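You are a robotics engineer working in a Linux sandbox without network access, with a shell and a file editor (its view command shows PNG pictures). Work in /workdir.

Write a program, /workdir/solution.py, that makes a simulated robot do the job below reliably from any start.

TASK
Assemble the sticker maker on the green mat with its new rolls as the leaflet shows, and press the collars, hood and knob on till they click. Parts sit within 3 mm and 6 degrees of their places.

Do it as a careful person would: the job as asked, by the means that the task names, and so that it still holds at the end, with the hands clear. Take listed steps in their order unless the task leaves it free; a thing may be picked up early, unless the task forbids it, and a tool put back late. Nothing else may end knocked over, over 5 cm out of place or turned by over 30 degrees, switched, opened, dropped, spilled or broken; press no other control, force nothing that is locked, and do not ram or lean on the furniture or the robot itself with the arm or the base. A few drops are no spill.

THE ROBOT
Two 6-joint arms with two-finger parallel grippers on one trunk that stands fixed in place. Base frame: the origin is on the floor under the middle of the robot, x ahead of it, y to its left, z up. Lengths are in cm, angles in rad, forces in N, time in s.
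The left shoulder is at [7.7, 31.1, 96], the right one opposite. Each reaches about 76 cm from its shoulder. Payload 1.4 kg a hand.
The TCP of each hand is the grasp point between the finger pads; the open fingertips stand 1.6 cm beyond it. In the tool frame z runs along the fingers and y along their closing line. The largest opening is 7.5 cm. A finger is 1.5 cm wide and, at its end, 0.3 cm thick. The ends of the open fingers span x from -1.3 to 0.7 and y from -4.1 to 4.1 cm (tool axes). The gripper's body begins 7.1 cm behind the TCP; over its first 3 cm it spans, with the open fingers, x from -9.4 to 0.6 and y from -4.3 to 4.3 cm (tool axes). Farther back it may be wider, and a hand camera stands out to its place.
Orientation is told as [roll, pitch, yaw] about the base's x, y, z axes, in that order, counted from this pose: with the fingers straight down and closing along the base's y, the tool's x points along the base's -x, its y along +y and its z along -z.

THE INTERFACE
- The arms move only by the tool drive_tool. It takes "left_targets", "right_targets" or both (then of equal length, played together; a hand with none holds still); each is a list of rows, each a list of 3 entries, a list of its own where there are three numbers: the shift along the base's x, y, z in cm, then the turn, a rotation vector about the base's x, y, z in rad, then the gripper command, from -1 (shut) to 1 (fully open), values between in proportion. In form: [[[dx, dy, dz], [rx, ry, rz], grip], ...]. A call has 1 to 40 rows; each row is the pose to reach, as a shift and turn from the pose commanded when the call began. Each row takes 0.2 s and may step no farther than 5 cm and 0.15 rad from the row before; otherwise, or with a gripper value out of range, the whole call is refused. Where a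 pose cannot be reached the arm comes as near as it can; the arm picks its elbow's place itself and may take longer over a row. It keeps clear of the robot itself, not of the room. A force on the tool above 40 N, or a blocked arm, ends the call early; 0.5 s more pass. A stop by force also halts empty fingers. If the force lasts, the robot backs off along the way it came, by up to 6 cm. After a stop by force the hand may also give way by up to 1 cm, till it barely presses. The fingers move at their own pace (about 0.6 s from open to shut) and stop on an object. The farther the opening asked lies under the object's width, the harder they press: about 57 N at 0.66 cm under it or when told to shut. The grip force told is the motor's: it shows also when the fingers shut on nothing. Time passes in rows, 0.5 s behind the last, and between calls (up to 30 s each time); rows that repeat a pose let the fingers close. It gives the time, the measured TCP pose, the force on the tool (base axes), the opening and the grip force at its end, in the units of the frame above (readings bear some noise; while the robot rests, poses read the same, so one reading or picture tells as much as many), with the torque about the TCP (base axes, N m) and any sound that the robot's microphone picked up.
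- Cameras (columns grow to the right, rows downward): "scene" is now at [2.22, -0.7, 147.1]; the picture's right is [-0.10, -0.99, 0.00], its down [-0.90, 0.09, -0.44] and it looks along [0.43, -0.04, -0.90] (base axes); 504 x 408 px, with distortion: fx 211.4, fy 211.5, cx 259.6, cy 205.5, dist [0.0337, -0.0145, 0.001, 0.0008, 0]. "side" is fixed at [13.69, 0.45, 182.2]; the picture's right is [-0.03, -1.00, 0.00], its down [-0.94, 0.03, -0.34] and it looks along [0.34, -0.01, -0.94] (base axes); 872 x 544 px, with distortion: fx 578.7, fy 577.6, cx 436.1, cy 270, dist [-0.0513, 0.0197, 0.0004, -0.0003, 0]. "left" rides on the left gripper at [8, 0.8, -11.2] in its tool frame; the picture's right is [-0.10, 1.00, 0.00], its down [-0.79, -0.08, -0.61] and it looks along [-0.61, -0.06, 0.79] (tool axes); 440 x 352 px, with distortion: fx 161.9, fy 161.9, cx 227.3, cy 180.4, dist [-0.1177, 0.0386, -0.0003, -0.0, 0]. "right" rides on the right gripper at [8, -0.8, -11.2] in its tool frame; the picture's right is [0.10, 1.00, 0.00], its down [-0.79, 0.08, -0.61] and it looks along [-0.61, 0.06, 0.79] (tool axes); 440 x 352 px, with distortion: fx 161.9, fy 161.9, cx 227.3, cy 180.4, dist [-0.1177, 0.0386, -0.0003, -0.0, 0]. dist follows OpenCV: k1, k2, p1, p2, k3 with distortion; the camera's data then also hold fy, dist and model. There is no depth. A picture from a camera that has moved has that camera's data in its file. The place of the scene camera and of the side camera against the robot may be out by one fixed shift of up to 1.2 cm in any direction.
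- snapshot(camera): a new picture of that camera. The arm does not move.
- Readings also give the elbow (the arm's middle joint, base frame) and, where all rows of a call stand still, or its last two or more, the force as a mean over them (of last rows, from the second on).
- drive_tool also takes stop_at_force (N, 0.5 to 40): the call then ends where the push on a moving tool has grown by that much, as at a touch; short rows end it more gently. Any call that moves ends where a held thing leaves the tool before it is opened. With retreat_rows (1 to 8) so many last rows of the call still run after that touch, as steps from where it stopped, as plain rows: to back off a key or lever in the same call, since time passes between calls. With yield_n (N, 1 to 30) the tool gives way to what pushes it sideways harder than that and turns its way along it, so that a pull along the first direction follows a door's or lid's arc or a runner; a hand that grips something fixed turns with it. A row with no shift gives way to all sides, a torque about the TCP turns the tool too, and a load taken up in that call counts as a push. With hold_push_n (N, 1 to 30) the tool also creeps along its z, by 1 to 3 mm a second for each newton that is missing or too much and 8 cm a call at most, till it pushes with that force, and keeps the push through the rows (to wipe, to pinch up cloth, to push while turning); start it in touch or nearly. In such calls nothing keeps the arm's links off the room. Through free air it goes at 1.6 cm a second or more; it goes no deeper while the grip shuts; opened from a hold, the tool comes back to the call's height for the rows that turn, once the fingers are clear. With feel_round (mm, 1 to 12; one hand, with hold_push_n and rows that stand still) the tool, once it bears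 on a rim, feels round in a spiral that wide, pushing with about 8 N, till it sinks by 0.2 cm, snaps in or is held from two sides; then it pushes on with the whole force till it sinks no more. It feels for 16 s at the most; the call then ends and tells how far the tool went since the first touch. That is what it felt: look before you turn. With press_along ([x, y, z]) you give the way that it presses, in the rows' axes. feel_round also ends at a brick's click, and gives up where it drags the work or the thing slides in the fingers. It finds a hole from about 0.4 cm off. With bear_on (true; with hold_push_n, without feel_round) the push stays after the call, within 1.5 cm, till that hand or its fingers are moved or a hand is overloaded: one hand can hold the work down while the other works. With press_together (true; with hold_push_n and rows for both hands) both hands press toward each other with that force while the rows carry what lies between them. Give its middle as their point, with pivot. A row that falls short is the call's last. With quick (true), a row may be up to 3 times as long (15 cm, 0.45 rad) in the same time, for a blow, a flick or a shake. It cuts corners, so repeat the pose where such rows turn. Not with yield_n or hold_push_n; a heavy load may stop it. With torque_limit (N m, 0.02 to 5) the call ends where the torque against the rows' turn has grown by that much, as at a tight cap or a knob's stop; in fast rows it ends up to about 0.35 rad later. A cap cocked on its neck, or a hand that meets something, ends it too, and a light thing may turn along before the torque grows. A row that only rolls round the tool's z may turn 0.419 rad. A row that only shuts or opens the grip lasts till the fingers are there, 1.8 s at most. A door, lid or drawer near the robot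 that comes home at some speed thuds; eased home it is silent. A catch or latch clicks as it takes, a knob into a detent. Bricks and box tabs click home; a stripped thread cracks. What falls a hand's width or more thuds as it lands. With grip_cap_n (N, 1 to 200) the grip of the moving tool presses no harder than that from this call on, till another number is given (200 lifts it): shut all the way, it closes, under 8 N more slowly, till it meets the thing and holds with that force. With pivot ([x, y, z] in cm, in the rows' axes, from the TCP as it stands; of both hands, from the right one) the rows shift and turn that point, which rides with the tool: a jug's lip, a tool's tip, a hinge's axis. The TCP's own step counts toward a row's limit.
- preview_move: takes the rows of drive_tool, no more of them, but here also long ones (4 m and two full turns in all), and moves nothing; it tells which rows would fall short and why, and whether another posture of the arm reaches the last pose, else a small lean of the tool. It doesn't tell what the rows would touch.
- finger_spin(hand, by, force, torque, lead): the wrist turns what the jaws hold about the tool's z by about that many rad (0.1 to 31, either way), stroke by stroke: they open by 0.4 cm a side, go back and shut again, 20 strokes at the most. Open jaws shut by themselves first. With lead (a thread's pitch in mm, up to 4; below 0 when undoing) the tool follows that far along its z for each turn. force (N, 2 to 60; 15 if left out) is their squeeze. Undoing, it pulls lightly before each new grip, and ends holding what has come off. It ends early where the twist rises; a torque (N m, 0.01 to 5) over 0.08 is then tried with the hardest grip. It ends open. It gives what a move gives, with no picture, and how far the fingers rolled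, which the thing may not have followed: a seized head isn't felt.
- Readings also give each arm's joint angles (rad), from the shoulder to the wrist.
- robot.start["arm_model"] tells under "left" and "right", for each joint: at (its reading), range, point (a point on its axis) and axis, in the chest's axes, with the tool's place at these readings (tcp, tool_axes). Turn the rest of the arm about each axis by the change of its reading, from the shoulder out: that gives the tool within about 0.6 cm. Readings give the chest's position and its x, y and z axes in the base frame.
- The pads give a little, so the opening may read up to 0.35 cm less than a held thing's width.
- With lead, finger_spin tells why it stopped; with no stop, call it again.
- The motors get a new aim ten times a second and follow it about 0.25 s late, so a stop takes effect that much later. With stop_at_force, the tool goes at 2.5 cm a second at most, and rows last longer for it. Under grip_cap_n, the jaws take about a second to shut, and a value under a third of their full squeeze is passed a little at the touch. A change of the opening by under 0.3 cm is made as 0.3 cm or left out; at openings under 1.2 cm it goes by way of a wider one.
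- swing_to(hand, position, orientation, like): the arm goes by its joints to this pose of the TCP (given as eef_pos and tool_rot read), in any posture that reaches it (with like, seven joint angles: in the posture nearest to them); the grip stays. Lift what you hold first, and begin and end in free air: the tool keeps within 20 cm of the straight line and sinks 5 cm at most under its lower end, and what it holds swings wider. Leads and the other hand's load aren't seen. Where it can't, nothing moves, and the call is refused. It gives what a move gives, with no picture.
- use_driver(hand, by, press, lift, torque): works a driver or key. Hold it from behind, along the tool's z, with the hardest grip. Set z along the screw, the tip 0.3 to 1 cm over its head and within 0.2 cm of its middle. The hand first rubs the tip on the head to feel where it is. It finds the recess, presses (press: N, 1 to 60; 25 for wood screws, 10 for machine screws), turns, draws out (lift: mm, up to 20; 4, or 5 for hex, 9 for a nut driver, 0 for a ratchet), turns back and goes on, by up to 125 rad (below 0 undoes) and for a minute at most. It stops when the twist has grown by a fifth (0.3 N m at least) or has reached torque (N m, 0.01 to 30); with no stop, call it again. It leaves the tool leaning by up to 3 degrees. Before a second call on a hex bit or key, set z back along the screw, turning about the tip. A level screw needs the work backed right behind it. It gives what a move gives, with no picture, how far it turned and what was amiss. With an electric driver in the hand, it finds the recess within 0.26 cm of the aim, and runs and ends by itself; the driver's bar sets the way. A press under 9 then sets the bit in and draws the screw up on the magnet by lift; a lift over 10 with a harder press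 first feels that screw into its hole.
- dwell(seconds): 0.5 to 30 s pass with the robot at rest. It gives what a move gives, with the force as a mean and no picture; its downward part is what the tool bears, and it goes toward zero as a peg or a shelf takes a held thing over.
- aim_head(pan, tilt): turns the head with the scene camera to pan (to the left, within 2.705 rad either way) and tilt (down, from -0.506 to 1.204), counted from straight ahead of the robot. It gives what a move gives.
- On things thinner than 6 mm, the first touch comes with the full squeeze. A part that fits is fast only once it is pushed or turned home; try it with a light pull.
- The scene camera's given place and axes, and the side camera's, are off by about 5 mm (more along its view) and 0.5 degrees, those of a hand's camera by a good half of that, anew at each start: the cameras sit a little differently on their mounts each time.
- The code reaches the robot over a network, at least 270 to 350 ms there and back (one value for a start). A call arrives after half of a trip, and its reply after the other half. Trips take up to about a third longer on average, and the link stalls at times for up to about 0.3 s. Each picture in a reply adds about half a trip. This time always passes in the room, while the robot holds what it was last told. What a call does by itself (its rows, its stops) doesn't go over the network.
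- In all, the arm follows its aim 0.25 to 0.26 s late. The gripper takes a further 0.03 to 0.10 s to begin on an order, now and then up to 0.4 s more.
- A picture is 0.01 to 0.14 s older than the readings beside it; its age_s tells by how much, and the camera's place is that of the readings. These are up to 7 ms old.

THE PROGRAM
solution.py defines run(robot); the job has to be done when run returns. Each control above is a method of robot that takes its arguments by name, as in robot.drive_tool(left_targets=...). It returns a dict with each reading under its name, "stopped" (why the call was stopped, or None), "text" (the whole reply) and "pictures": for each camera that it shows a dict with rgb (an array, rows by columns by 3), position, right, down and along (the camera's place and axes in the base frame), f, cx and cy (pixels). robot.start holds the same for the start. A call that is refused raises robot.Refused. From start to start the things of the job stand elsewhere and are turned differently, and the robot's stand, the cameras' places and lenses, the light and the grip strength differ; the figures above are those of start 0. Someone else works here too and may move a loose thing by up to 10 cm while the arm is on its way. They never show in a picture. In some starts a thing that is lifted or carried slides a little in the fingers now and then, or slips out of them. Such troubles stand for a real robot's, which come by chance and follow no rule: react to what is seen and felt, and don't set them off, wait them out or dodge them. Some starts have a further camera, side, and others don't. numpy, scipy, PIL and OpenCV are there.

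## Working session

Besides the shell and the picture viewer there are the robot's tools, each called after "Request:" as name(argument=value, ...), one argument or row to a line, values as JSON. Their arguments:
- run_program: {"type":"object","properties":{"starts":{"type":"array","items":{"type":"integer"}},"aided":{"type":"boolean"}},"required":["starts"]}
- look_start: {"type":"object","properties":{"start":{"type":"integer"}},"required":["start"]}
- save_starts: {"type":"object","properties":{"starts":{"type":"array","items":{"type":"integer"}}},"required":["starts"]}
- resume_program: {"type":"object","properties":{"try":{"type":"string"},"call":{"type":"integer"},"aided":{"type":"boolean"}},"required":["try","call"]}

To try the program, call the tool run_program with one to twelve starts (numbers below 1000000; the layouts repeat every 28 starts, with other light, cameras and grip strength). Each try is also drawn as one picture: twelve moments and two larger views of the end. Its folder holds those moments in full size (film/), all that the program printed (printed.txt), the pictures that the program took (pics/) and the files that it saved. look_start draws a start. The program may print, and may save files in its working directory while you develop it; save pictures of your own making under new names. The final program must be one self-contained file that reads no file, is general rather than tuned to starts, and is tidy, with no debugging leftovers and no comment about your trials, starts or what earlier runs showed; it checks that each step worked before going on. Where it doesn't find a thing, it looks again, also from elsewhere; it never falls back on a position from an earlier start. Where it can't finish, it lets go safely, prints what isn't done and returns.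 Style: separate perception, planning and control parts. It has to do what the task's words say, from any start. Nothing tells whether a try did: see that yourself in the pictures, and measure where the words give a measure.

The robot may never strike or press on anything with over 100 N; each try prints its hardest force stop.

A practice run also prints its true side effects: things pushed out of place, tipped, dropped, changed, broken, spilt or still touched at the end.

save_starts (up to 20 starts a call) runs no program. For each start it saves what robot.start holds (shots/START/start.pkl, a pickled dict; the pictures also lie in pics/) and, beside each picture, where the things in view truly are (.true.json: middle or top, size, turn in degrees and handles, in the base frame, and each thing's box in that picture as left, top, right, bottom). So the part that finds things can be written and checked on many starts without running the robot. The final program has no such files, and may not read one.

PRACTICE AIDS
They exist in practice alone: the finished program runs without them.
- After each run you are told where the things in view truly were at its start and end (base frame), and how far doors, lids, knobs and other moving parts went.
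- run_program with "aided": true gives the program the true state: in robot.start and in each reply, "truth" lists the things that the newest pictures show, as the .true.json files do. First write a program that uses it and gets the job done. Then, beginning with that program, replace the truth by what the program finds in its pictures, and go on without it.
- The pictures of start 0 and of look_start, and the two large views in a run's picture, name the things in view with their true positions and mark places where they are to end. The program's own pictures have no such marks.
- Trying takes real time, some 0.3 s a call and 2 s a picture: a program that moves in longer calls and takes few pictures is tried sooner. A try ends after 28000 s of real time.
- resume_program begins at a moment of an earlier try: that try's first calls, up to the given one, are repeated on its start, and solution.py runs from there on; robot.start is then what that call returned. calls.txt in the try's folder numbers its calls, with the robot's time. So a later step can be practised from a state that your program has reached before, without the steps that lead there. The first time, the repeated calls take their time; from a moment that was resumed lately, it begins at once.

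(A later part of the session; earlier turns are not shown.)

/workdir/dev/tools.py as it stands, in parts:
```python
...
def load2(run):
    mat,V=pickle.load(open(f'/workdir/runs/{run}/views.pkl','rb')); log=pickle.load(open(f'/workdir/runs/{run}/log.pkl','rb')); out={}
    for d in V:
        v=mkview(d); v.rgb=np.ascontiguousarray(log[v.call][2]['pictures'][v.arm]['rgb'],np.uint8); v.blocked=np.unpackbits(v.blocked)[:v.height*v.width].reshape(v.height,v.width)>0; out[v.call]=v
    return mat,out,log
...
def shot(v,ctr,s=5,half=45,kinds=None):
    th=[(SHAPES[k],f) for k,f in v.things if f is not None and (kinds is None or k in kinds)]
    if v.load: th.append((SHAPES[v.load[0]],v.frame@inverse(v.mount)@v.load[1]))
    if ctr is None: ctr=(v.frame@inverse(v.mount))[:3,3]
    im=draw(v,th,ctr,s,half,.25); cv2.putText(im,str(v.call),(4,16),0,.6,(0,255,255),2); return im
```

```bash
cd /workdir/runs; cat 021_start11/log.txt
```

```text
  32 LEG roller left c4.5 w2.0 take y1 p5 [ 2.75 25.02] t0 put y-30 p5 [ 4.58 -1.2 ] t0 
  35    refit roller [-0.2 -0.0 0.0 | -0.0 -0.0 -0.1] 0.70 n62 T(-1.3 -0.2 -0.0 t0/0) 
  37    refit roller [-0.0 0.1 0.0 | -0.0 0.0 -0.0] 0.72 n65 T(-1.3 -0.3 -0.0 t0/0) 
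  41    refit roller [-0.1 -0.0 -0.0 | -0.0 0.0 -0.1] 0.66 n70 T(-1.1 -0.2 -0.0 t0/0) 
  41    grasp [-0.3 -0.1 1.1 | -0.2 0.1 -0.1]
  43    held [0.4 0.0 -1.8 | 0.0 -0.1 0.1] [0.0 -0.1 0.0 | -0.1 0.0 0.0] 1.86
  45    inhand [8.9 0.2 -7.2 | 0.4 6.1 -0.1] 0.55>0.39/0.71 n46 w1.86 T(-1.8 -0.2 -0.1 t1/0) 
  47    inhand [-0.0 -0.1 -0.4 | 0.1 -0.6 -0.0] 0.80>0.81/0.71 n43 w1.86 T(0.4 0.9 0.4 t1/1) 
  47    refit base [-0.1 0.1 0.0 | 0.0 0.0 0.0] 0.80 n682  
  49    inhand [0.2 -0.1 -0.5 | 0.0 -0.5 -0.0] 0.75>0.76/0.71 n43 w1.86 T(0.7 0.4 -0.3 t0/0) 
  49    refit base [0.0 0.0 -0.0 | 0.0 0.0 0.0] 0.81 n626  
  51    hover [-0.5 0.1 41.1 | 0.2 0.2 0.0]
  52    touch [0.3 0.1 29.4 | -0.1 -0.2 0.1]
  55    lowered [0.4 -0.0 0.6 | 0.1 0.1 0.1]
  55    pressed [0.4 -0.0 0.6 | 0.1 0.1 0.1]
  58    seated roller [0.2 -0.1 0.3 | -0.1 0.2 -0.0] 0.85 n49 T(1.1 -0.0 -0.3 t0/0)  [0.85, 0.85, 0.37, 0.37, 0.35, 0.31]
  58 LEG roller left c5.0 w2.0 take y16 p5 [-4.96 31.94] t0 put y0 p5 [ 2.47 -1.19] t0 
  60    refit roller [0.0 0.1 -0.0 | 0.0 -0.0 -0.8] 0.72 n61 T(-2.3 -0.4 0.1 t0/0) 
  62    refit roller [-0.0 -0.1 -0.0 | 0.0 -0.0 -0.4] 0.66 n64 T(-2.3 -0.3 0.1 t0/0) 
  65    refit roller [0.1 0.0 0.0 | 0.0 -0.0 -0.1] 0.69 n68 T(-2.4 -0.3 0.1 t0/0) 
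  65    grasp [-0.9 1.1 -1.1 | -0.1 -0.1 0.1]
  67    held [0.5 -0.0 0.6 | -0.2 -0.1 -2.6] [0.0 -0.1 0.0 | -0.2 -0.0 0.0] 1.86
  69    inhand [0.0 0.0 0.3 | -0.2 0.3 0.0] 0.73>0.73/0.67 n46 w1.86 T(-2.5 -0.8 0.1 t1/0) 
  71    inhand [0.4 0.3 -0.5 | -0.2 -0.1 0.0] 0.69>0.71/0.67 n46 w1.86 T(0.3 0.1 0.5 t0/1) 
  71    refit base [0.1 -0.1 0.0 | -0.0 -0.0 -0.0] 0.70 n676  
  73    inhand [0.0 0.1 0.3 | -0.2 0.4 0.0] 0.78>0.79/0.67 n46 w1.86 T(0.5 0.2 0.4 t1/1) 
  73    refit base [-0.1 -0.0 0.0 | -0.0 -0.0 -0.0] 0.71 n652  
  75    hover [-0.1 1.2 37.1 | 0.1 -0.0 0.0]
  76    touch [0.9 -0.1 33.0 | -0.0 -0.4 -0.1]
  77    press 0 [-0.7, 1.0, 0.3]
  78    pushed [0.3 -0.3 27.8 | -0.1 -0.0 0.0]
  81    lowered [-0.1 -0.1 -0.5 | 0.2 0.3 0.0]
  81    pressed [-0.1 -0.1 -0.5 | 0.2 0.3 0.0]
  84    seated roller [0.2 -0.0 -0.5 | -0.3 0.3 -0.0] 0.85 n46 T(0.0 0.9 0.5 t0/0)  [0.85, 0.83, 0.45, 0.43, 0.43, 0.44]
  84 LEG guide right c4.7 w3.4 take y0 p5 [-10.47  -6.01] t0 put y-0 p5 [ 1.92 -5.6 ] t0 
  87    refit guide [-0.8 0.1 0.0 | -0.0 0.0 -0.5] 0.70 n71 T(1.6 -1.0 0.0 t0/0) 
  89    refit guide [0.1 -0.0 0.0 | -0.0 0.0 0.4] 0.63 n74 T(1.5 -1.0 -0.0 t0/0) 
  92    refit guide [0.3 0.0 -0.0 | -0.0 -0.0 -0.3] 0.61 n83 T(1.2 -1.0 0.0 t0/0) 
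  92    grasp [0.3 0.4 -0.1 | 0.0 -0.1 -0.2]
  94    held [-0.7 0.7 -0.5 | -0.0 -0.2 1.5] [0.0 0.0 0.0 | 0.0 0.0 0.0] 3.31
  96    inhand [3.3 -0.1 2.6 | -0.2 9.2 -0.1] 0.74>0.70/0.71 n56 w3.31 T(1.6 -1.8 0.1 t0/0) 
  98    inhand [-1.6 -0.6 2.6 | 0.2 1.4 -0.4] 0.72>0.85/0.71 n50 w3.31 T(1.2 0.2 -0.4 t1/1) 
  98 !! The guide has slid in the fingers.
  98    refit base [-0.1 0.1 0.0 | 0.0 -0.0 0.0] 0.73 n637  
 102    inhand [1.2 0.2 4.3 | 0.1 7.5 0.1] 0.71>0.86/0.85 n54 w3.31 T(-0.7 0.0 2.7 t1/0) 
 102 !! The guide has slid in the fingers.
 102    refit base [0.0 0.0 0.0 | 0.0 -0.0 0.0] 0.73 n606  
 104    hover [-0.3 0.3 13.2 | 0.1 1.0 -0.1]
 105    touch [1.0 0.3 9.4 | 0.0 -0.0 -0.0]
 106    press 0 [0.4, -1.3, 0.6]
 107    pushed [0.8 -0.4 5.5 | 0.0 -0.3 -0.0]
 108    lowered [0.8 0.6 4.6 | 0.1 -0.4 0.0]
 109    press 0 [1.2, 0.3, 0.6]
 110    pressed [0.8 0.8 2.0 | 0.2 -0.2 -0.1]
 113    seated guide [-0.3 -0.7 0.2 | -0.2 -0.5 -0.3] 0.88 n50 T(1.3 0.6 -0.2 t0/1)  [0.88, 0.65, 0.52, 0.51, 0.29, 0.32]
 113 LEG spool left c4.4 w4.2 take y-62 p15 [-14.67 -12.6 ] t0 put y-40 p15 [ 6.92 -5.49] t0 
 116    refit spool [-0.2 0.0 -0.0 | -0.0 -0.0 0.2] 0.57 n209 T(0.9 -1.1 0.1 t0/0) 
 118    refit spool [-0.0 0.2 -0.0 | -0.0 -0.0 1.6] 0.56 n215 T(0.9 -1.3 0.1 t0/0) 
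 121    refit spool [-0.1 0.0 -0.0 | -0.0 -0.0 -0.4] 0.52 n222 T(1.0 -1.3 0.1 t0/0) 
 121    grasp [0.2 -0.7 0.9 | -0.2 -0.0 -0.4]
 123    held [-1.1 -0.0 -1.2 | 0.2 0.0 0.8] [0.0 -0.1 0.0 | 0.1 -0.0 -0.0] 4.07
 125    inhand [-0.0 0.0 0.1 | 0.0 -0.0 -0.0] 0.50>0.50/0.56 n213 w4.07 T(1.8 -0.8 0.0 t1/1) 
 127    inhand [0.5 0.1 -0.1 | 0.0 0.4 -0.0] 0.53>0.53/0.56 n214 w4.07 T(0.5 0.0 -0.1 t1/1) 
 127    refit base [-0.1 0.1 -0.0 | 0.0 0.0 -0.0] 0.75 n502  
 130    inhand [0.2 0.1 0.0 | 0.0 0.2 -0.0] 0.55>0.54/0.56 n214 w4.07 T(1.3 0.0 0.3 t1/0) 
 130    refit base [0.0 -0.0 -0.0 | -0.0 0.0 -0.0] 0.70 n469  
 132    hover [-0.3 0.2 31.6 | -0.1 -0.1 -0.0]
 133    touch [2.2 -1.5 26.3 | -0.5 -0.6 -0.0]
 139    hover [-0.5 -0.1 32.1 | -0.0 -0.1 0.0]
 140    touch [1.9 -0.9 26.1 | -0.3 -0.4 -0.0]
 144    hover [0.2 1.1 29.6 | -0.0 0.1 0.1]
 145    touch [1.5 -1.6 26.2 | -0.2 -0.3 -0.0]
 149    inhand [0.2 0.1 0.0 | 0.0 0.1 -0.0] 0.54>0.54/0.56 n214 w4.07 T(1.1 0.9 -0.1 t0/0) 
 149    refit base [-0.0 0.1 -0.0 | -0.0 0.0 -0.0] 0.68 n451  
 151    hover [-0.3 0.2 32.4 | 0.1 -0.0 0.1]
 152    touch [1.3 -0.9 26.2 | -0.2 -0.3 0.1]
 153    press 0 [-1.0, 0.8, 3.5]
 154    pushed [1.4 -0.9 26.1 | -0.5 -0.7 0.1]
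 159    hover [0.2 -0.2 30.8 | -0.0 0.1 0.0]
 160    touch [-0.4 -0.6 21.1 | -0.0 0.1 0.0]
 162    lowered [-0.4 -0.2 0.2 | -0.2 -0.0 0.0]
 162    pressed [-0.4 -0.2 0.2 | -0.2 -0.0 0.0]
 165    seated spool [-0.1 0.7 -0.0 | 0.6 0.8 -0.0] 0.64 n184 T(0.7 0.4 0.5 t0/1)  [0.64, 0.63, 0.44, 0.19, 0.16, 0.18]
 165 LEG adhesive roll left c4.3 w5.0 take y3 p10 [15.91 26.44] t0 put y-40 p10 [6.82 5.04] t0 
 167    refit adhesive roll [-0.2 -0.1 -0.0 | -0.0 -0.0 0.9] 0.84 n124 T(-1.9 0.8 -0.4 t0/0) 
 169    refit adhesive roll [0.0 -0.0 -0.0 | -0.0 0.0 0.5] 0.83 n128 T(-1.9 0.9 -0.3 t0/0) 
 172    refit adhesive roll [-0.1 0.1 -0.0 | -0.0 -0.0 2.5] 0.79 n134 T(-1.8 0.8 -0.3 t0/0) 
 174    grasp [-2.3 0.1 -2.2 | 0.0 0.3 0.3]
 176    held [1.9 -0.0 2.6 | 0.1 0.3 0.3] [0.0 -0.1 0.0 | 0.1 0.0 -0.0] 4.86
 178    inhand [0.2 -0.0 -0.1 | -0.0 0.1 0.0] 0.79>0.79/0.82 n110 w4.86 T(-2.7 0.8 1.0 t1/1) 
 180    inhand [-0.2 0.2 -0.3 | -0.1 -0.6 0.0] 0.73>0.74/0.82 n111 w4.86 T(-0.2 1.3 0.8 t0/0) 
 180    refit base [0.0 -0.1 0.0 | -0.0 0.0 0.1] 0.65 n694  
 184    inhand [-0.4 0.1 0.3 | -0.1 -0.4 0.0] 0.77>0.77/0.82 n111 w4.86 T(-0.1 1.2 0.7 t0/0) 
 184    refit base [-0.0 0.1 0.0 | -0.0 0.0 -0.0] 0.62 n648  
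 186    hover [-0.3 -0.5 42.9 | 0.0 0.0 0.0]
 187    touch [0.5 -0.7 37.9 | -0.2 -0.1 -0.0]
 188    press 0 [-1.1, 1.1, 3.8]
 189    pushed [0.6 -0.6 37.8 | -0.2 -0.3 -0.1]
 194    hover [1.3 -1.6 43.6 | -0.1 -0.4 0.2]
 195    touch [2.0 -1.4 38.1 | -0.2 -0.5 0.2]
 199    hover [1.2 -1.4 46.5 | -0.2 -0.6 -0.2]
 200    touch [0.3 -1.0 34.5 | -0.2 -0.3 -0.1]
 203    lowered [0.4 -0.5 -0.5 | -0.2 -0.1 0.0]
 203    pressed [0.4 -0.5 -0.5 | -0.2 -0.1 0.0]
 206    seated adhesive roll [0.1 0.3 0.5 | -0.3 0.0 0.0] 0.80 n80 T(-0.2 0.2 -0.5 t0/0)  [0.8, 0.8, 0.27, 0.26, 0.27, 0.25]
 206 LEG backing roll left c4.3 w5.0 take y7 p-5 [-15.3   28.92] t0 put y0 p-5 [0.2  5.04] t0 
 208    refit backing roll [0.3 0.4 0.0 | 0.0 0.0 -2.8] 0.84 n114 T(-2.4 -1.6 -0.3 t0/0) 
 210    refit backing roll [0.0 0.1 0.0 | 0.0 -0.0 -2.1] 0.83 n118 T(-2.4 -1.7 -0.3 t0/0) 
 213    refit backing roll [0.2 -0.0 0.0 | -0.0 0.0 1.9] 0.85 n119 T(-2.6 -1.7 -0.3 t0/0) 
 215    grasp [0.4 0.6 1.0 | -0.1 -0.0 0.3]
 217    held [0.4 -0.0 -1.3 | 0.1 0.3 -1.5] [-0.0 0.0 0.0 | -0.1 0.0 -0.0] 4.9
 219    inhand [0.0 0.0 0.1 | -0.0 0.1 -0.0] 0.85>0.85/0.87 n105 w4.90 T(-2.7 -1.5 0.0 t0/0) 
 221    inhand [-0.3 -0.1 0.6 | 0.0 0.0 0.0] 0.88>0.89/0.87 n106 w4.90 T(0.0 0.2 -0.3 t1/1) 
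 221    refit base [0.3 -0.1 0.0 | -0.0 -0.0 -0.2] 0.64 n518  
 223    inhand [-0.3 -0.0 0.5 | -0.0 0.0 -0.0] 0.89>0.90/0.87 n105 w4.90 T(0.2 0.2 -0.9 t0/0) 
 223    refit base [-0.1 0.1 0.0 | -0.0 -0.0 0.1] 0.65 n522  
 225    hover [0.4 -0.3 41.9 | -0.1 0.1 0.0]
 226    touch [1.1 -0.7 38.8 | -0.2 -0.2 0.1]
 227    press 0 [-0.1, -0.7, 6.0]
 228    pushed [0.7 -0.2 38.8 | -0.2 -0.1 0.1]
 232    hover [0.7 0.1 45.8 | -0.2 -0.3 0.1]
 233    touch [1.3 -0.5 38.7 | -0.4 -0.6 0.0]
 234    press 0 [-1.5, 0.8, 4.2]
 235    pushed [1.1 -1.0 38.8 | -0.2 -0.6 0.1]
 239    hover [0.2 0.2 41.1 | 0.0 -0.2 0.2]
 240    touch [0.1 0.6 34.8 | 0.0 0.1 -0.1]
 243    lowered [0.5 -0.1 0.1 | -0.1 -0.2 -0.0]
 243    pressed [0.5 -0.1 0.1 | -0.1 -0.2 -0.0]
 246    seated backing roll [0.1 -0.3 1.0 | 0.3 -0.1 -0.0] 0.90 n74 T(-0.4 0.0 -1.0 t0/0)  [0.9, 0.9, 0.9, 0.33, 0.3, 0.31]
 246 LEG collar left c4.5 w2.4 take y-27 p5 [-5.88 13.82] t0 put y-30 p5 [6.83 5.03] t0 
 248    refit collar [-0.0 -0.1 -0.0 | -0.0 -0.0 0.1] 0.83 n57 T(-1.2 -0.1 0.2 t0/0) 
 250    refit collar [-0.0 -0.0 -0.0 | -0.0 0.0 -0.0] 0.76 n57 T(-1.2 -0.1 0.2 t0/0) 
 253    refit collar [0.1 -0.0 -0.0 | 0.0 0.0 0.0] 0.76 n58 T(-1.3 -0.0 0.2 t0/0) 
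 253    grasp [0.0 -1.1 0.5 | -0.1 0.1 0.0]
 255    held [-0.1 -0.0 -1.2 | -0.0 0.2 -0.2] [0.0 -0.0 0.0 | -0.2 0.0 0.0] 2.28
 257    inhand [-0.3 0.0 -2.4 | 0.0 -29.2 0.0] 0.65>0.64/0.73 n44 w2.28 T(-0.8 -0.9 -0.5 t0/0) 
 259    inhand [-0.3 0.0 -1.9 | 0.0 -27.6 0.0] 0.51>0.60/0.73 n45 w2.28 T(-0.2 0.5 -0.2 t1/1) 
 259    refit base [-0.1 -0.1 0.0 | 0.0 0.0 0.1] 0.68 n926  
 261    inhand [0.3 0.2 -3.1 | 0.1 -28.1 0.0] 0.51>0.62/0.73 n45 w2.28 T(-0.4 0.4 0.1 t0/0) 
 261 !! The collar has slid in the fingers.
 261 !! Note: the hold on the collar has to be planned anew.
 264    inhand [-0.1 0.1 -0.9 | 0.1 -3.4 0.1] 0.60>0.64/0.62 n44 w2.28 T(2.0 -0.2 -2.2 t1/28) 
 267    inhand [-0.1 0.0 -0.7 | 0.1 -3.0 0.1] 0.57>0.61/0.62 n44 w2.28 T(2.2 0.3 -1.6 t0/28) 
 272    refit collar [1.3 0.4 -0.0 | -0.0 -0.0 -0.0] 0.76 n56 T(-0.6 0.4 0.3 t0/0) 
 272 LEG collar left c4.5 w2.4 take y-10 p10 [ 6.46 16.06] t0 put y-30 p10 [6.82 5.03] t0 
 274    refit collar [0.0 -0.1 -0.0 | -0.0 -0.0 -0.0] 0.75 n56 T(-0.6 0.6 0.3 t0/0) 
 276    refit collar [0.1 0.1 -0.0 | -0.0 0.0 -0.1] 0.76 n58 T(-0.7 0.5 0.3 t0/0) 
 279    refit collar [0.0 0.0 -0.0 | -0.0 0.0 0.0] 0.81 n59 T(-0.7 0.5 0.3 t0/0) 
 279    grasp [0.6 0.9 -0.5 | -0.0 -0.3 0.1]
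 281    held [-0.4 0.0 0.6 | -0.0 -0.3 -0.1] [0.0 0.1 0.0 | 0.0 -0.0 -0.0] 2.24
 283    inhand [-0.4 -0.1 0.8 | 0.0 -0.3 -0.0] 0.63>0.63/0.69 n43 w2.24 T(-1.4 0.4 0.3 t0/0) 
 285    inhand [-0.6 0.2 -2.8 | 0.1 -33.2 0.1] 0.61>0.60/0.69 n46 w2.24 T(-0.0 0.8 -0.4 t1/1) 
 285    refit base [-0.1 0.0 0.0 | 0.0 0.0 -0.0] 0.68 n911  
 287    inhand [-1.1 0.1 -0.8 | 0.2 -31.8 0.1] 0.64>0.63/0.69 n47 w2.24 T(-0.6 0.9 -0.4 t0/0) 
 287    refit base [-0.0 0.0 0.0 | 0.0 0.0 -0.0] 0.67 n891  
 289    hover [-0.2 -0.2 10.3 | -0.0 0.0 -0.0]
 290    touch [-0.8 -0.1 2.8 | -0.1 0.1 -0.0]
 291    lowered [-0.2 -0.2 1.6 | 0.0 0.1 -0.0]
 292    press 0 [0.7, -0.2, 9.1]
 293    press 0 [-0.5, 0.1, 13.6]
 294    press 0 [0.3, 0.2, 19.8]
 295    press 1 [-1.6, 0.2, 24.2]
 296    pressed [0.1 0.4 0.4 | 0.0 -0.2 -0.1]
 299    seated collar [0.2 -0.1 0.4 | 0.3 0.1 -0.0] 0.83 n55 T(-0.4 0.9 0.3 t0/0)  [0.83, 0.83, 0.51, 0.5, 0.32, 0.24]
 299 LEG collar left c4.4 w2.4 take y-16 p-0 [-7.78 20.21] t0 put y-30 p-0 [0.22 5.03] t0 
 301    refit collar [-0.1 0.1 -0.0 | -0.0 -0.0 0.0] 0.78 n56 T(-1.2 -1.2 0.2 t0/0) 
 303    refit collar [0.0 0.0 -0.0 | 0.0 -0.0 0.1] 0.73 n57 T(-1.2 -1.2 0.2 t0/0) 
 306    refit collar [0.1 -0.0 -0.0 | -0.0 -0.0 0.0] 0.72 n58 T(-1.3 -1.2 0.3 t0/0) 
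 306    grasp [-0.1 -1.0 -0.4 | -0.1 0.3 -0.1]
 308    held [-0.6 0.0 -0.4 | 0.0 0.1 0.1] [0.0 0.0 0.0 | -0.0 -0.0 0.0] 2.28
 310    inhand [1.0 0.1 -4.0 | 0.1 -23.1 0.0] 0.66>0.68/0.72 n45 w2.28 T(-1.5 -0.3 0.4 t0/0) 
 312    inhand [0.8 0.3 -3.5 | 0.2 -22.2 0.1] 0.54>0.68/0.72 n46 w2.28 T(-0.2 0.1 0.1 t0/0) 
 312 !! The collar has slid in the fingers.
 312 !! Note: the hold on the collar has to be planned anew.
 315    inhand [0.8 -0.0 -1.8 | 0.0 -2.6 0.0] 0.67>0.72/0.68 n44 w2.28 T(1.5 -1.8 -2.7 t0/23) 
 319    inhand [0.9 -0.0 -1.9 | 0.1 -1.8 0.0] 0.73>0.79/0.68 n45 w2.28 T(1.9 -1.7 -2.3 t0/22) 
 323    refit collar [1.1 -0.5 -0.0 | 0.0 -0.0 -0.0] 0.76 n55 T(-0.6 0.3 0.3 t0/0) 
 323 LEG collar left c4.4 w2.4 take y-20 p0 [ 0.36 15.77] t0 put y-30 p-0 [0.22 5.03] t0 
 325    refit collar [-0.1 0.0 -0.0 | -0.0 0.0 -0.0] 0.79 n55 T(-0.6 0.3 0.3 t0/0) 
 327    refit collar [0.1 -0.0 -0.0 | -0.0 -0.0 -0.0] 0.77 n56 T(-0.6 0.3 0.3 t0/0) 
 330    refit collar [-0.0 0.0 -0.0 | -0.0 -0.0 -0.1] 0.75 n57 T(-0.6 0.3 0.3 t0/0) 
 330    grasp [0.2 -0.5 0.6 | -0.1 -0.2 -0.5]
 332    held [-0.6 0.0 -1.9 | -0.0 -0.2 0.0] [-0.0 -0.0 0.0 | 0.2 0.0 0.0] 2.24
 334    inhand [0.6 0.2 -3.5 | 0.1 -24.7 0.1] 0.67>0.70/0.75 n41 w2.24 T(-1.2 -0.4 -0.3 t1/0) 
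 336    inhand [1.4 0.3 -3.7 | 0.3 -22.0 0.1] 0.51>0.61/0.75 n42 w2.24 T(-0.1 0.1 -0.4 t0/1) 
 336    refit base [0.1 0.1 0.0 | 0.0 0.0 0.0] 0.70 n643  
 338    inhand [1.0 0.3 -3.2 | 0.3 -21.8 0.1] 0.55>0.69/0.75 n43 w2.24 T(0.1 -0.3 -0.3 t0/0) 
 338 !! The collar has slid in the fingers.
 338 !! Note: the hold on the collar has to be planned anew.
 341    inhand [-0.0 0.0 -1.3 | 0.1 -5.1 0.0] 0.70>0.75/0.69 n39 w2.24 T(1.6 -1.8 -2.2 t0/22) 
 343    inhand [0.1 0.0 -1.5 | 0.1 -5.3 0.0] 0.69>0.79/0.69 n39 w2.24 T(1.2 -2.0 -2.4 t0/22) 
 343 !! The collar has slid in the fingers.
 349    refit collar [3.1 -0.5 -0.0 | -0.0 -0.0 -0.0] 0.80 n55 T(-0.8 -0.2 0.3 t0/0) 
 349 LEG collar left c4.4 w2.4 take y-20 p0 [ 0.48 15.92] t0 put y-30 p-0 [0.22 5.03] t0 
 351    refit collar [0.0 0.0 -0.0 | 0.0 -0.0 -0.0] 0.76 n55 T(-0.8 -0.2 0.3 t0/0) 
 353    refit collar [-0.0 0.0 -0.0 | 0.0 -0.0 -0.0] 0.77 n56 T(-0.8 -0.3 0.3 t0/0) 
 356    refit collar [0.0 -0.1 -0.0 | 0.0 -0.0 -0.1] 0.73 n57 T(-0.8 -0.2 0.3 t0/0) 
 356    grasp [0.3 -0.9 -0.7 | 0.3 -0.0 -0.2]
 358    held [-0.7 -0.0 -0.1 | 0.0 0.2 0.2] [0.0 -0.3 0.0 | 0.3 0.0 -0.0] 2.24
 360    inhand [1.5 0.1 -4.5 | 0.2 -22.5 0.1] 0.71>0.68/0.73 n44 w2.24 T(-1.1 -0.5 0.2 t0/0) 
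 362    inhand [1.8 0.2 -4.7 | 0.2 -21.6 0.1] 0.48>0.60/0.73 n43 w2.24 T(0.1 -0.3 -0.0 t1/1) 
 362 !! The collar has slid in the fingers.
 362 !! Note: the hold on the collar has to be planned anew.
 365    inhand [0.0 0.0 -0.6 | 0.2 -2.5 0.1] 0.68>0.74/0.60 n42 w2.24 T(2.1 -2.1 -3.8 t1/22) 
 367    inhand [0.1 0.0 -1.0 | 0.1 -2.3 0.1] 0.69>0.71/0.60 n42 w2.24 T(2.8 -2.0 -4.0 t0/22) 
 371    refit collar [1.1 1.1 -0.0 | 0.0 -0.0 0.1] 0.78 n55 T(-0.8 0.3 0.3 t0/0) 
 371 LEG collar left c4.4 w2.4 take y-20 p0 [ 0.18 16.17] t0 put y-30 p-0 [0.22 5.03] t0 
 373    refit collar [-0.0 0.0 -0.0 | -0.0 -0.0 -0.0] 0.77 n55 T(-0.8 0.2 0.3 t0/0) 
 375    refit collar [0.0 -0.1 -0.0 | -0.0 -0.0 -0.0] 0.72 n56 T(-0.8 0.3 0.3 t0/0) 
 378    refit collar [0.1 -0.0 -0.0 | -0.0 -0.0 0.1] 0.72 n57 T(-0.9 0.3 0.3 t0/0) 
 378    grasp [0.1 -0.7 1.2 | 0.0 0.1 -0.0]
 380    held [-0.1 0.0 -1.7 | -0.0 0.2 -0.0] [0.0 -0.0 0.0 | -0.1 0.0 0.0] 2.28
 382    inhand [1.1 0.3 -4.0 | 0.1 -23.9 0.1] 0.70>0.69/0.66 n44 w2.28 T(-1.0 -0.2 0.3 t0/0) 
 384    inhand [0.9 0.5 -3.7 | 0.3 -23.7 0.1] 0.46>0.58/0.66 n46 w2.28 T(-0.6 -0.1 0.1 t0/0) 
 384 !! The collar has slid in the fingers.
 384 !! Note: the hold on the collar has to be planned anew.
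 387    inhand [0.3 0.2 -1.1 | 0.2 -2.2 0.1] 0.72>0.75/0.58 n44 w2.28 T(1.9 -1.7 -3.0 t0/24) 
 389    inhand [0.6 0.1 -1.6 | 0.1 -2.2 0.1] 0.74>0.77/0.58 n44 w2.28 T(1.9 -2.5 -2.4 t0/24) 
 395    refit collar [1.0 -1.1 -0.0 | -0.0 -0.0 0.0] 0.78 n55 T(-0.5 -0.2 0.3 t0/0) 
 395 LEG collar left c4.4 w2.4 take y-20 p0 [ 0.35 15.82] t0 put y-30 p-0 [0.22 5.03] t0 
 397    refit collar [-0.0 -0.1 -0.0 | 0.0 0.0 -0.0] 0.78 n55 T(-0.5 -0.1 0.3 t0/0) 
 399    refit collar [-0.0 0.0 -0.0 | -0.0 0.0 0.0] 0.77 n56 T(-0.4 -0.1 0.3 t0/0) 
 404    refit collar [0.1 0.0 -0.0 | 0.0 -0.0 -0.1] 0.73 n57 T(-0.6 -0.1 0.3 t0/0) 
 404    grasp [0.2 -0.8 0.3 | 0.0 0.0 -0.2]
 406    held [-0.3 0.0 -0.5 | 0.0 0.1 0.2] [0.0 -0.2 0.0 | 0.0 0.0 -0.0] 2.24
 408    inhand [1.1 0.1 -4.0 | 0.1 -23.7 0.1] 0.73>0.68/0.73 n43 w2.24 T(-1.1 -0.3 -0.1 t1/0) 
 410    inhand [1.2 0.1 -4.2 | 0.2 -23.2 0.1] 0.55>0.59/0.73 n43 w2.24 T(-0.3 -0.2 0.7 t0/0) 
 410    refit base [0.0 0.0 0.0 | 0.0 -0.0 -0.0] 0.70 n652  
 412    inhand [1.7 0.2 -4.0 | 0.2 -19.7 0.1] 0.55>0.53/0.73 n45 w2.24 T(-0.2 0.2 -0.1 t1/0) 
 412    refit base [-0.0 0.0 0.0 | 0.0 -0.0 0.0] 0.65 n613  
 414    hover [0.1 -0.2 10.5 | -0.0 0.0 -0.0]
 415    touch [0.8 -0.3 7.2 | -0.0 0.0 0.0]
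 416    press 1 [0.0, 0.0, 2.0]
 417    pushed [-0.1 -0.8 1.3 | 0.1 0.3 -0.0]
 418    lowered [0.4 -0.7 1.1 | 0.1 0.1 -0.0]
 419    press 1 [0.6, -0.5, 8.2]
 420    press 1 [0.9, 0.3, 14.0]
 421    press 2 [0.1, 0.5, 18.1]
 422    pressed [-0.4 -0.1 0.2 | 0.2 -0.1 0.0]
 425    seated collar [0.2 -0.4 0.1 | 0.2 0.3 -0.0] 0.86 n40 T(-0.4 0.0 0.5 t0/0)  [0.86, 0.8, 0.38, 0.39, 0.39, 0.33]
 425 LEG hood right c4.7 w3.9 take y-0 p22 [  6.06 -22.19] t0 put y0 p22 [3.52 0.02] t0 
 428    refit hood [-0.2 0.2 0.0 | -0.0 -0.0 0.0] 0.53 n295 T(1.7 0.7 -0.0 t0/0) 
 430    refit hood [-0.0 0.3 0.0 | -0.0 -0.0 0.0] 0.49 n289 T(1.7 0.4 -0.0 t0/0) 
 434    refit hood [0.1 -0.3 0.0 | 0.0 -0.0 0.1] 0.43 n270 T(1.6 0.8 -0.1 t0/0) 
 434    grasp [0.3 -0.4 1.1 | 0.3 0.1 0.4]
 436    held [0.3 -0.2 -1.1 | -0.6 0.4 -0.3] [0.0 0.0 0.0 | 0.0 0.0 0.0] 3.95
 438    inhand [1.8 0.3 -1.2 | 0.6 0.1 0.1] 0.54>0.55/0.52 n213 w3.95 T(2.6 1.0 -0.2 t2/2) 
 440    inhand [-0.1 0.0 0.2 | 0.1 -0.3 -0.1] 0.67>0.68/0.52 n211 w3.95 T(0.2 0.2 0.8 t1/1) 
 440    refit base [-0.1 0.1 -0.0 | 0.0 -0.0 -0.0] 0.60 n231  
 444    inhand [1.5 0.6 -1.2 | 0.4 0.5 0.4] 0.65>0.50/0.52 n210 w3.95 T(0.2 1.0 0.1 t0/0) 
 444    refit base [0.1 -3.6 -0.0 | -0.0 -0.0 0.0] 0.44 n96  
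 446    hover [-0.8 0.8 14.4 | 0.2 -0.0 -0.1]
 447    touch [1.9 1.5 8.6 | 0.5 -0.6 -0.1]
 451    hover [-0.8 -0.2 16.7 | -0.1 -0.1 -0.1]
 452    touch [1.0 0.6 8.0 | 0.4 -0.2 0.2]
 453    press 0 [-0.1, 0.2, -0.2]
 454    pushed [0.2 1.5 4.5 | 0.6 0.0 0.2]
 458    hover [1.7 -0.1 19.3 | 0.1 -0.5 0.1]
 459    touch [1.3 0.6 8.7 | 0.4 -0.7 0.1]
 460    press 0 [-0.9, -1.2, 0.9]
 461    pushed [0.6 1.4 3.9 | 0.6 -0.1 -0.0]
 462    lowered [0.2 2.7 3.2 | 0.6 -0.2 0.2]
 463    press 0 [-0.8, -1.7, 6.0]
 464    press 0 [4.7, 4.2, 11.2]
 465    press 1 [2.0, 3.8, 17.2]
 466    pressed [0.2 3.4 0.1 | 0.4 -0.4 0.1]
 469    seated hood [0.6 3.2 -0.1 | -0.3 -0.6 0.2] 0.60 n353 T(-0.4 -0.1 1.0 t0/1)  [0.6, 0.44, 0.39, 0.41, 0.34, 0.29]
 469 LEG knob right c4.6 w3.3 take y36 p15 [ -7.27 -12.01] t0 put y30 p15 [ 6.92 -5.83] t0 
 471    refit knob [-0.0 0.1 -0.0 | -0.0 0.0 0.0] 0.82 n71 T(0.7 -0.0 -0.0 t0/0) 
 473    refit knob [0.0 0.2 -0.0 | -0.0 0.0 -0.0] 0.78 n72 T(0.7 -0.2 -0.0 t0/0) 
 476    refit knob [-0.2 -0.0 -0.0 | -0.0 -0.0 -0.0] 0.68 n74 T(0.9 -0.2 -0.0 t0/0) 
 478    grasp [0.0 0.2 0.7 | -0.2 -0.2 0.1]
 480    held [-0.5 0.0 -1.3 | -0.0 -0.1 -0.1] [0.0 -0.0 0.0 | -0.3 0.0 0.1] 3.23
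 482    inhand [-0.3 0.1 0.3 | -0.1 -0.0 0.0] 0.69>0.69/0.71 n51 w3.23 T(0.9 -0.2 -0.1 t0/0) 
 484    inhand [-0.3 0.1 0.3 | -0.1 0.1 0.0] 0.67>0.67/0.71 n51 w3.23 T(1.5 0.7 -0.1 t1/1) 
 484    refit base [-0.2 3.3 0.0 | -0.0 0.0 -0.1] 0.54 n886  
 487    inhand [-0.2 0.1 0.2 | -0.1 0.3 0.0] 0.67>0.67/0.71 n51 w3.23 T(1.0 1.1 -0.3 t0/0) 
 487    refit base [-0.1 -0.1 0.0 | 0.0 0.0 0.0] 0.51 n859  
 489    hover [0.8 0.8 11.3 | 0.3 -0.0 -0.0]
 490    touch [0.8 0.7 10.9 | 0.5 -0.4 -0.0]
 491    press 1 [-0.1, -0.5, 2.4]
 492    pushed [-0.2 0.1 3.2 | 0.2 0.1 -0.1]
 493    lowered [-0.4 -0.1 2.6 | 0.2 0.1 -0.1]
 494    press 1 [0.1, 0.6, 5.4]
 495    press 1 [-2.3, -1.4, 11.1]
 496    press 2 [-0.8, 0.0, 17.6]
 497    pressed [-1.2 0.9 1.1 | 0.2 0.1 0.1]
 500    seated knob [0.3 -0.3 0.3 | 0.4 0.4 -0.0] 0.81 n70 T(0.8 0.5 -0.4 t0/1)  [0.81, 0.8, 0.4, 0.39, 0.38, 0.18]
 501 !! LEFT []
 501 cpu 35
```

```bash
cd /workdir/runs; for s in 7 8 14; do echo == $s; grep -v refit 021_start$s/log.txt; done
```

```text
== 7
  32 LEG roller left c5.3 w2.0 take y5 p20 [-8.18 26.92] t0 put y-30 p20 [ 4.58 -1.18] t0 
  41    grasp [-0.8 -0.5 1.3 | -0.0 -0.0 0.1]
  43    held [-0.2 -0.0 -1.6 | -0.0 -0.0 -0.1] [0.0 0.2 0.0 | 0.0 -0.0 -0.0] 1.87
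  45    inhand [0.1 -0.0 -0.2 | 0.0 -0.2 -0.0] 0.74>0.75/0.79 n47 w1.87 T(-2.4 -0.5 0.3 t1/1) 
  47    inhand [-0.0 -0.0 0.1 | 0.1 -0.1 -0.0] 0.75>0.75/0.79 n47 w1.87 T(-0.7 1.2 0.0 t1/1) 
  51    inhand [-0.2 -0.0 0.2 | 0.2 -0.1 -0.1] 0.82>0.83/0.79 n46 w1.87 T(-0.1 0.6 -0.2 t0/0) 
  53    hover [-0.3 -1.0 39.3 | -0.2 0.1 -0.1]
  54    touch [0.9 -0.3 32.0 | -0.2 -0.1 -0.1]
  55    press 0 [1.6, -1.2, 1.4]
  56    pushed [-0.1 -0.2 23.7 | 0.1 0.3 -0.3]
  59    lowered [0.7 -0.3 0.7 | -0.2 -0.3 -0.1]
  59    pressed [0.7 -0.3 0.7 | -0.2 -0.3 -0.1]
  62    seated roller [-0.2 -0.3 -0.1 | 0.3 0.2 0.0] 0.86 n52 T(-0.7 0.6 0.0 t0/0)  [0.86, 0.47, 0.48, 0.4, 0.42, 0.32]
  62 LEG roller left c5.9 w2.0 take y-29 p30 [14.35  7.85] t0 put y0 p30 [ 2.46 -1.2 ] t0 
  69    grasp [-1.3 -0.5 0.4 | 0.1 0.0 -0.2]
  71    held [0.4 -0.0 -0.6 | 0.0 0.1 0.0] [0.0 0.4 0.0 | 0.2 0.0 -0.1] 1.87
  73    inhand [-0.2 -0.1 1.2 | 0.1 1.3 -0.1] 0.66>0.69/0.75 n55 w1.87 T(-1.1 1.2 0.7 t2/2) 
  75    inhand [0.3 0.1 -0.2 | 0.2 0.3 -0.2] 0.71>0.59/0.75 n56 w1.87 T(-0.4 0.1 0.2 t0/1) 
  77    inhand [-0.1 -0.1 0.5 | 0.2 0.6 -0.1] 0.71>0.73/0.75 n55 w1.87 T(-0.4 0.4 -0.0 t1/1) 
  79    hover [1.3 -1.5 44.9 | -0.4 -0.5 0.1]
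  80    touch [2.1 -2.5 35.9 | -0.8 -0.6 0.0]
  85    hover [1.8 -1.6 45.7 | -0.4 -0.3 0.0]
  86    touch [1.2 -1.0 32.6 | -0.2 -0.2 0.0]
  87    press 0 [0.3, 0.1, 4.8]
  88    pushed [1.3 -0.7 32.7 | -0.2 -0.2 -0.1]
  93    hover [0.2 -0.7 42.7 | -0.3 -0.3 -0.1]
  94    touch [1.0 -1.7 35.6 | -0.5 -0.5 -0.1]
  95    press 0 [0.2, -0.3, 1.5]
  96    pushed [0.1 -0.0 28.5 | 0.2 0.2 0.0]
  99    lowered [0.1 0.0 -1.0 | -0.0 -0.1 0.1]
  99    pressed [0.1 0.0 -1.0 | -0.0 -0.1 0.1]
 102    seated roller [0.1 -0.4 -0.1 | 0.3 0.4 0.0] 0.88 n59 T(0.1 1.0 0.1 t0/0)  [0.88, 0.6, 0.59, 0.59, 0.43, 0.35]
 102 LEG guide right c4.7 w3.4 take y-0 p5 [-10.48  -6.01] t0 put y-0 p5 [ 1.9 -5.6] t0 
 112    grasp [0.6 1.1 2.2 | 0.1 -0.1 -0.7]
 114    held [-0.8 1.1 -2.2 | -0.1 -0.0 -0.3] [0.0 0.0 0.0 | 0.0 0.0 0.0] 3.3
 116    inhand [1.4 -0.1 1.6 | 0.0 4.7 -0.2] 0.71>0.72/0.65 n50 w3.30 T(0.2 -1.7 -0.3 t1/0) 
 118    inhand [-2.7 -0.5 4.2 | 0.0 1.6 -0.2] 0.70>0.80/0.65 n49 w3.30 T(0.1 -0.3 0.2 t1/1) 
 120    inhand [0.3 -0.4 4.7 | -0.0 7.2 -0.1] 0.62>0.82/0.65 n52 w3.30 T(0.3 -0.8 -0.6 t0/0) 
 120 !! The guide has slid in the fingers.
 122    hover [-0.8 -1.7 10.6 | -0.3 1.1 0.1]
 123    touch [1.6 0.6 8.0 | 0.2 0.3 0.1]
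 124    lowered [1.6 0.7 6.2 | 0.1 0.0 0.1]
 125    press 0 [-0.7, 0.0, 4.1]
 126    pressed [1.4 1.0 6.0 | 0.1 -0.8 0.0]
 129    seated guide [0.3 -0.2 13.2 | 0.6 0.8 0.6] 0.41 n66 T(-22.5 1.5 -25.1 t109/1)  [0.19, 0.41, 0.41, 0.36, 0.4, 0.27]
 132 !! Note: the guide slipped out of the fingers.
 140 !! Cannot go on: there is no way to take the guide to its place
 141 !! LEFT ['guide', 'spool', 'adhesive roll', 'backing roll', 'collar', 'collar', 'hood', 'knob']
 141 cpu 18
== 8
  32 LEG base right c6.1 w2.7 take y60 p30 [10.23  1.49] t0 put y60 p30 [4. 4.] t0 
  42    grasp [0.2 -0.2 0.2 | -0.1 -0.0 0.2]
  44    held [-0.5 0.2 0.9 | 0.1 0.1 -0.2] [0.0 0.0 0.0 | 0.0 0.0 0.0] 2.64
  46    inhand [0.1 0.0 -0.2 | -0.1 0.1 0.0] 0.50>0.49/0.48 n426 w2.64 T(-1.1 -0.1 0.2 t3/3) 
  48    inhand [0.0 0.1 0.2 | -0.1 0.0 -0.0] 0.51>0.51/0.48 n427 w2.64 T(-0.9 -0.3 0.4 t2/2) 
  52    inhand [0.0 0.0 0.1 | -0.0 0.0 -0.0] 0.52>0.52/0.48 n427 w2.64 T(-0.6 -0.3 0.6 t1/0) 
  57 LEG roller left c4.8 w2.0 take y-10 p15 [-6.87 19.82] t0 put y-30 p15 [4.43 2.26] t0 
  65    grasp [-0.6 -0.1 -0.3 | 0.0 0.2 -0.2]
  67    held [0.2 -0.0 -0.3 | 0.0 0.3 0.1] [0.0 0.0 0.0 | 0.1 0.0 -0.0] 1.84
  69    inhand [-0.1 0.0 0.3 | 0.0 0.2 -0.0] 0.67>0.67/0.78 n47 w1.84 T(0.1 0.2 0.4 t0/0) 
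  71    inhand [-0.5 -0.0 0.6 | -0.1 -0.1 0.0] 0.87>0.88/0.78 n47 w1.84 T(-0.2 0.3 0.2 t0/1) 
  73    inhand [-0.4 -0.0 0.4 | -0.1 -0.1 0.0] 0.88>0.89/0.78 n47 w1.84 T(-0.5 0.2 0.1 t0/1) 
  75    hover [0.0 -0.4 40.7 | -0.1 -0.1 -0.2]
  76    touch [0.2 -0.6 29.7 | -0.0 0.0 0.0]
  79    lowered [-0.1 -0.7 0.5 | 0.0 -0.1 0.0]
  79    pressed [-0.1 -0.7 0.5 | 0.0 -0.1 0.0]
  82    seated roller [-0.0 -0.5 -0.5 | 0.2 0.0 -0.0] 0.84 n53 T(-0.9 0.0 0.4 t0/0)  [0.84, 0.49, 0.48, 0.39, 0.37, 0.31]
  82 LEG roller left c5.1 w2.0 take y-3 p10 [-6.67 25.92] t0 put y-30 p10 [2.63 3.38] t0 
  90    grasp [0.6 -1.2 -0.3 | -0.0 0.1 0.0]
  92    held [-0.7 -0.0 -0.1 | 0.0 0.1 0.2] [0.0 0.6 0.0 | -0.0 0.0 0.0] 1.87
  94    inhand [0.2 0.1 -0.1 | 0.2 0.2 -0.0] 0.68>0.69/0.75 n51 w1.87 T(-0.8 -0.6 0.5 t1/0) 
  96    inhand [0.3 0.2 -0.4 | 0.1 0.0 -0.0] 0.77>0.80/0.75 n51 w1.87 T(-0.1 -0.7 0.0 t1/0) 
  99    inhand [0.2 0.2 -0.2 | 0.1 0.1 -0.0] 0.77>0.80/0.75 n50 w1.86 T(-0.2 -0.4 0.2 t1/0) 
 101    hover [-0.1 -0.4 41.5 | 0.0 0.0 0.2]
 102    touch [0.4 0.1 28.3 | 0.0 0.0 0.3]
 105    lowered [0.6 -0.1 -0.2 | -0.0 0.0 -0.1]
 105    pressed [0.6 -0.1 -0.2 | -0.0 0.0 -0.1]
 108    seated roller [0.2 0.1 -0.3 | -0.4 0.3 -0.0] 0.84 n49 T(-0.1 0.5 0.2 t0/0)  [0.84, 0.59, 0.46, 0.42, 0.4, 0.38]
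 108 LEG guide left c4.8 w3.4 take y-0 p10 [-10.48  -6.  ] t0 put y-30 p10 [-0.05 -0.16] t0 
 116    grasp [-0.4 0.2 -1.3 | 0.1 0.0 0.1]
 118    held [0.9 0.8 0.9 | -0.1 0.1 -0.5] [0.0 0.0 0.0 | 0.0 0.0 0.0] 3.3
 120    inhand [-1.0 -0.3 5.2 | 0.2 4.8 -0.3] 0.67>0.75/0.78 n57 w3.30 T(0.6 -1.0 -0.4 t0/0) 
 122    inhand [-2.0 -0.3 5.1 | -0.1 3.8 -0.0] 0.74>0.74/0.78 n58 w3.30 T(0.0 -0.6 -0.4 t0/0) 
 125    inhand [-0.7 -0.2 6.8 | -0.2 8.7 -0.1] 0.68>0.83/0.78 n61 w3.30 T(-0.4 -1.0 0.2 t0/0) 
 125 !! The guide has slid in the fingers.
 125 !! Note: the hold on the guide has to be planned anew.
 128    inhand [-0.8 0.2 -3.2 | -0.1 -6.8 0.1] 0.49>0.90/0.83 n55 w3.30 T(-4.6 -0.1 6.7 t9/1) 
 128 !! The guide has slid in the fingers.
 131    inhand [0.8 -0.1 -1.6 | -0.0 -0.7 -0.1] 0.70>0.72/0.90 n56 w3.30 T(-2.8 -0.6 3.3 t2/0) 
 137 LEG guide left c4.8 w3.4 take y1 p10 [-10.48  -6.17] t0 put y-30 p10 [-0.04 -0.15] t0 
 139 !! Note: the guide is not where it was.
 146 !! Cannot go on: there is no way to take the guide to its place
 147 !! LEFT ['guide', 'spool', 'adhesive roll', 'backing roll', 'collar', 'collar', 'hood', 'knob']
 147 cpu 18
== 14
  32 LEG roller right c4.5 w2.0 take y34 p5 [-10.38   2.3 ] t0 put y10 p5 [ 4.58 -1.2 ] t0 
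  42    grasp [0.1 0.9 0.2 | 0.0 -0.0 -0.0]
  44    held [-0.6 -0.0 -1.7 | 0.0 -0.1 0.1] [0.0 -0.1 0.0 | 0.0 -0.0 -0.0] 1.82
  46    inhand [-0.2 0.0 0.2 | -0.0 0.1 0.0] 0.80>0.80/0.80 n41 w1.82 T(-0.6 0.0 0.2 t0/0) 
  48    inhand [-0.4 0.0 0.6 | 0.1 0.2 -0.0] 0.79>0.81/0.80 n42 w1.82 T(-0.4 1.1 -0.1 t1/1) 
  50    inhand [-0.1 0.0 0.3 | -0.0 0.4 0.0] 0.76>0.74/0.80 n41 w1.82 T(-0.4 0.5 0.3 t0/0) 
  52    hover [-0.5 -0.4 41.2 | -0.1 0.4 -0.4]
  53    touch [0.7 0.0 33.5 | 0.0 -0.2 0.0]
  54    press 0 [-3.2, -1.7, 2.8]
  55    pushed [0.2 0.2 32.9 | 0.1 -0.3 0.0]
  59    hover [-0.5 -0.2 44.0 | 0.0 -0.1 0.0]
  60    touch [-0.0 -0.3 33.0 | 0.1 -0.0 -0.0]
  61    press 0 [-0.3, 0.0, -0.2]
  62    pushed [-0.5 1.2 26.1 | -0.1 0.2 0.1]
  65    lowered [-0.6 -0.0 0.1 | 0.1 0.1 0.0]
  65    pressed [-0.6 -0.0 0.1 | 0.1 0.1 0.0]
  68    seated roller [0.2 -0.4 -0.4 | -0.0 -0.3 -0.0] 0.92 n49 T(0.0 0.7 0.3 t0/0)  [0.92, 0.92, 0.47, 0.42, 0.37, 0.36]
  68 LEG roller right c5.6 w2.0 take y51 p25 [-4.66 30.41] t0 put y-0 p25 [ 2.47 -1.21] t0 
  76    grasp [-1.4 -0.5 -1.4 | -0.1 -0.1 -0.1]
  78    held [2.1 -0.0 0.1 | 0.1 0.2 0.1] [0.0 -0.2 0.0 | -0.1 0.0 0.1] 1.86
  80    inhand [-0.3 0.1 0.4 | -0.1 -0.1 0.1] 0.81>0.81/0.83 n56 w1.86 T(-2.3 -0.2 -0.2 t1/1) 
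  82    inhand [0.9 0.0 0.4 | 0.1 10.2 -0.1] 0.74>0.64/0.83 n55 w1.86 T(-0.2 0.3 -0.1 t1/1) 
  84    inhand [1.3 0.0 -0.1 | 0.1 10.0 -0.1] 0.77>0.64/0.83 n56 w1.86 T(-0.5 0.8 -0.1 t1/0) 
  86    hover [2.2 0.8 41.4 | 0.2 -0.2 -0.2]
  87    touch [3.2 -0.3 37.4 | 0.1 -0.5 0.2]
  92    hover [0.7 0.7 41.7 | 0.3 -0.3 -0.3]
  93    touch [0.3 0.2 32.7 | 0.3 -0.4 -0.3]
  94    press 0 [0.2, -0.4, 0.6]
  95    pushed [-0.7 0.3 23.0 | 0.1 0.3 -0.1]
  98    lowered [0.3 -0.6 0.4 | -0.1 0.0 0.2]
  98    pressed [0.3 -0.6 0.4 | -0.1 0.0 0.2]
 101    seated roller [0.0 -0.4 0.1 | -0.1 0.3 -0.0] 0.93 n56 T(-0.0 1.2 -0.1 t0/0)  [0.93, 0.82, 0.52, 0.54, 0.46, 0.38]
 101 LEG guide right c4.6 w3.4 take y0 p0 [-10.48  -5.99] t0 put y-0 p0 [ 1.92 -5.63] t0 
 108    grasp [-0.5 -0.0 0.4 | -0.3 -0.2 -0.7]
 110    held [-0.1 0.0 -1.1 | 0.3 -0.1 1.4] [0.0 0.0 0.0 | 0.0 0.0 0.0] 3.3
 112    inhand [1.7 0.3 -1.7 | 0.1 0.5 -0.1] 0.72>0.75/0.67 n49 w3.30 T(0.4 -0.2 0.0 t0/0) 
 114    inhand [1.9 -0.1 6.9 | -0.2 12.3 0.1] 0.67>0.79/0.67 n59 w3.30 T(0.3 0.6 -0.1 t0/0) 
 114 !! The guide has slid in the fingers.
 114 !! Note: the hold on the guide has to be planned anew.
 117    inhand [-6.1 -0.0 -1.1 | 0.1 -11.5 -0.2] 0.46>0.72/0.79 n50 w3.30 T(-2.1 0.6 7.1 t13/1) 
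 117 !! The guide has slid in the fingers.
 117 !! Note: the hold on the guide has to be planned anew.
 120    inhand [0.6 0.1 -1.4 | -0.0 -0.2 -0.0] 0.68>0.69/0.72 n50 w3.30 T(-3.9 -0.0 5.3 t2/1) 
 122    inhand [1.3 0.3 2.4 | 0.1 5.3 -0.0] 0.74>0.84/0.72 n54 w3.30 T(-3.7 0.7 5.5 t1/0) 
 122 !! The guide has slid in the fingers.
 124    hover [-0.7 -0.3 13.6 | -0.1 0.7 0.0]
 125    touch [-0.3 -0.5 7.9 | 0.1 0.2 0.0]
 126    lowered [-0.1 -0.2 3.3 | 0.1 -0.2 0.0]
 127    press 0 [1.2, 0.5, 4.0]
 128    pressed [0.6 -1.1 3.1 | -0.2 -0.3 -0.1]
 131    seated guide [-0.1 -2.1 18.8 | -0.7 0.3 -0.1] 0.37 n73 T(-26.1 1.2 -36.7 t90/1)  [0.19, 0.21, 0.26, 0.37, 0.37, 0.33]
 134 !! Note: the guide slipped out of the fingers.
 142 !! Cannot go on: there is no way to take the guide to its place
 143 !! LEFT ['guide', 'spool', 'adhesive roll', 'backing roll', 'collar', 'collar', 'hood', 'knob']
 143 cpu 18
```

```bash
cd /workdir/dev; cat ../tmp/mont.py; cat > t30.py <<'EOF'
from tools import *
ims=[]
for run,calls in (('021_start11',(255,257,261,362)),('021_start11',(94,96,98,102)),('021_start14',(110,112,114,117)),('021_start11',(436,438,440,444))):
    mat,V,log=load2(run)
    for c in calls:
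        if c in V:
            v=V[c]; im=shot(v,None,4,50 if c<400 else 50,kinds=[])
        else:
            arm=log[c][1]['camera']; v=V[min(V,key=lambda k:abs(k-c)+.5*(k<c))]; import copy as cp; v=cp.copy(v); v.rgb=np.ascontiguousarray(log[c][2]['pictures'][arm]['rgb'],np.uint8); v.call=c; im=shot(v,None,4,50,kinds=[])
        ims.append(im)
cv2.imwrite('/workdir/tmp/a.png',np.vstack([np.hstack(ims[i:i+4]) for i in range(0,16,4)]))
EOF
python t30.py
```

```text
import sys,cv2,numpy as np
def mont(ims,cols,out):
    h=max(i.shape[0] for i in ims); w=max(i.shape[1] for i in ims)
    rows=(len(ims)+cols-1)//cols
    M=np.zeros((rows*h,cols*w,3),np.uint8)
    for k,i in enumerate(ims):
        M[k//cols*h:k//cols*h+i.shape[0],k%cols*w:k%cols*w+i.shape[1]]=i
    cv2.imwrite(out,M)
if __name__=='__main__':
    out=sys.argv[1]; cols=int(sys.argv[2]); s=float(sys.argv[3])
    ims=[]
    for p in sys.argv[4:]:
        i=cv2.resize(cv2.imread(p),None,fx=s,fy=s,interpolation=cv2.INTER_CUBIC if s>1 else cv2.INTER_AREA)
        cv2.putText(i,p[-28:],(3,12),0,0.4,(0,255,255),1); ims.append(i)
    mont(ims,cols,out)
```

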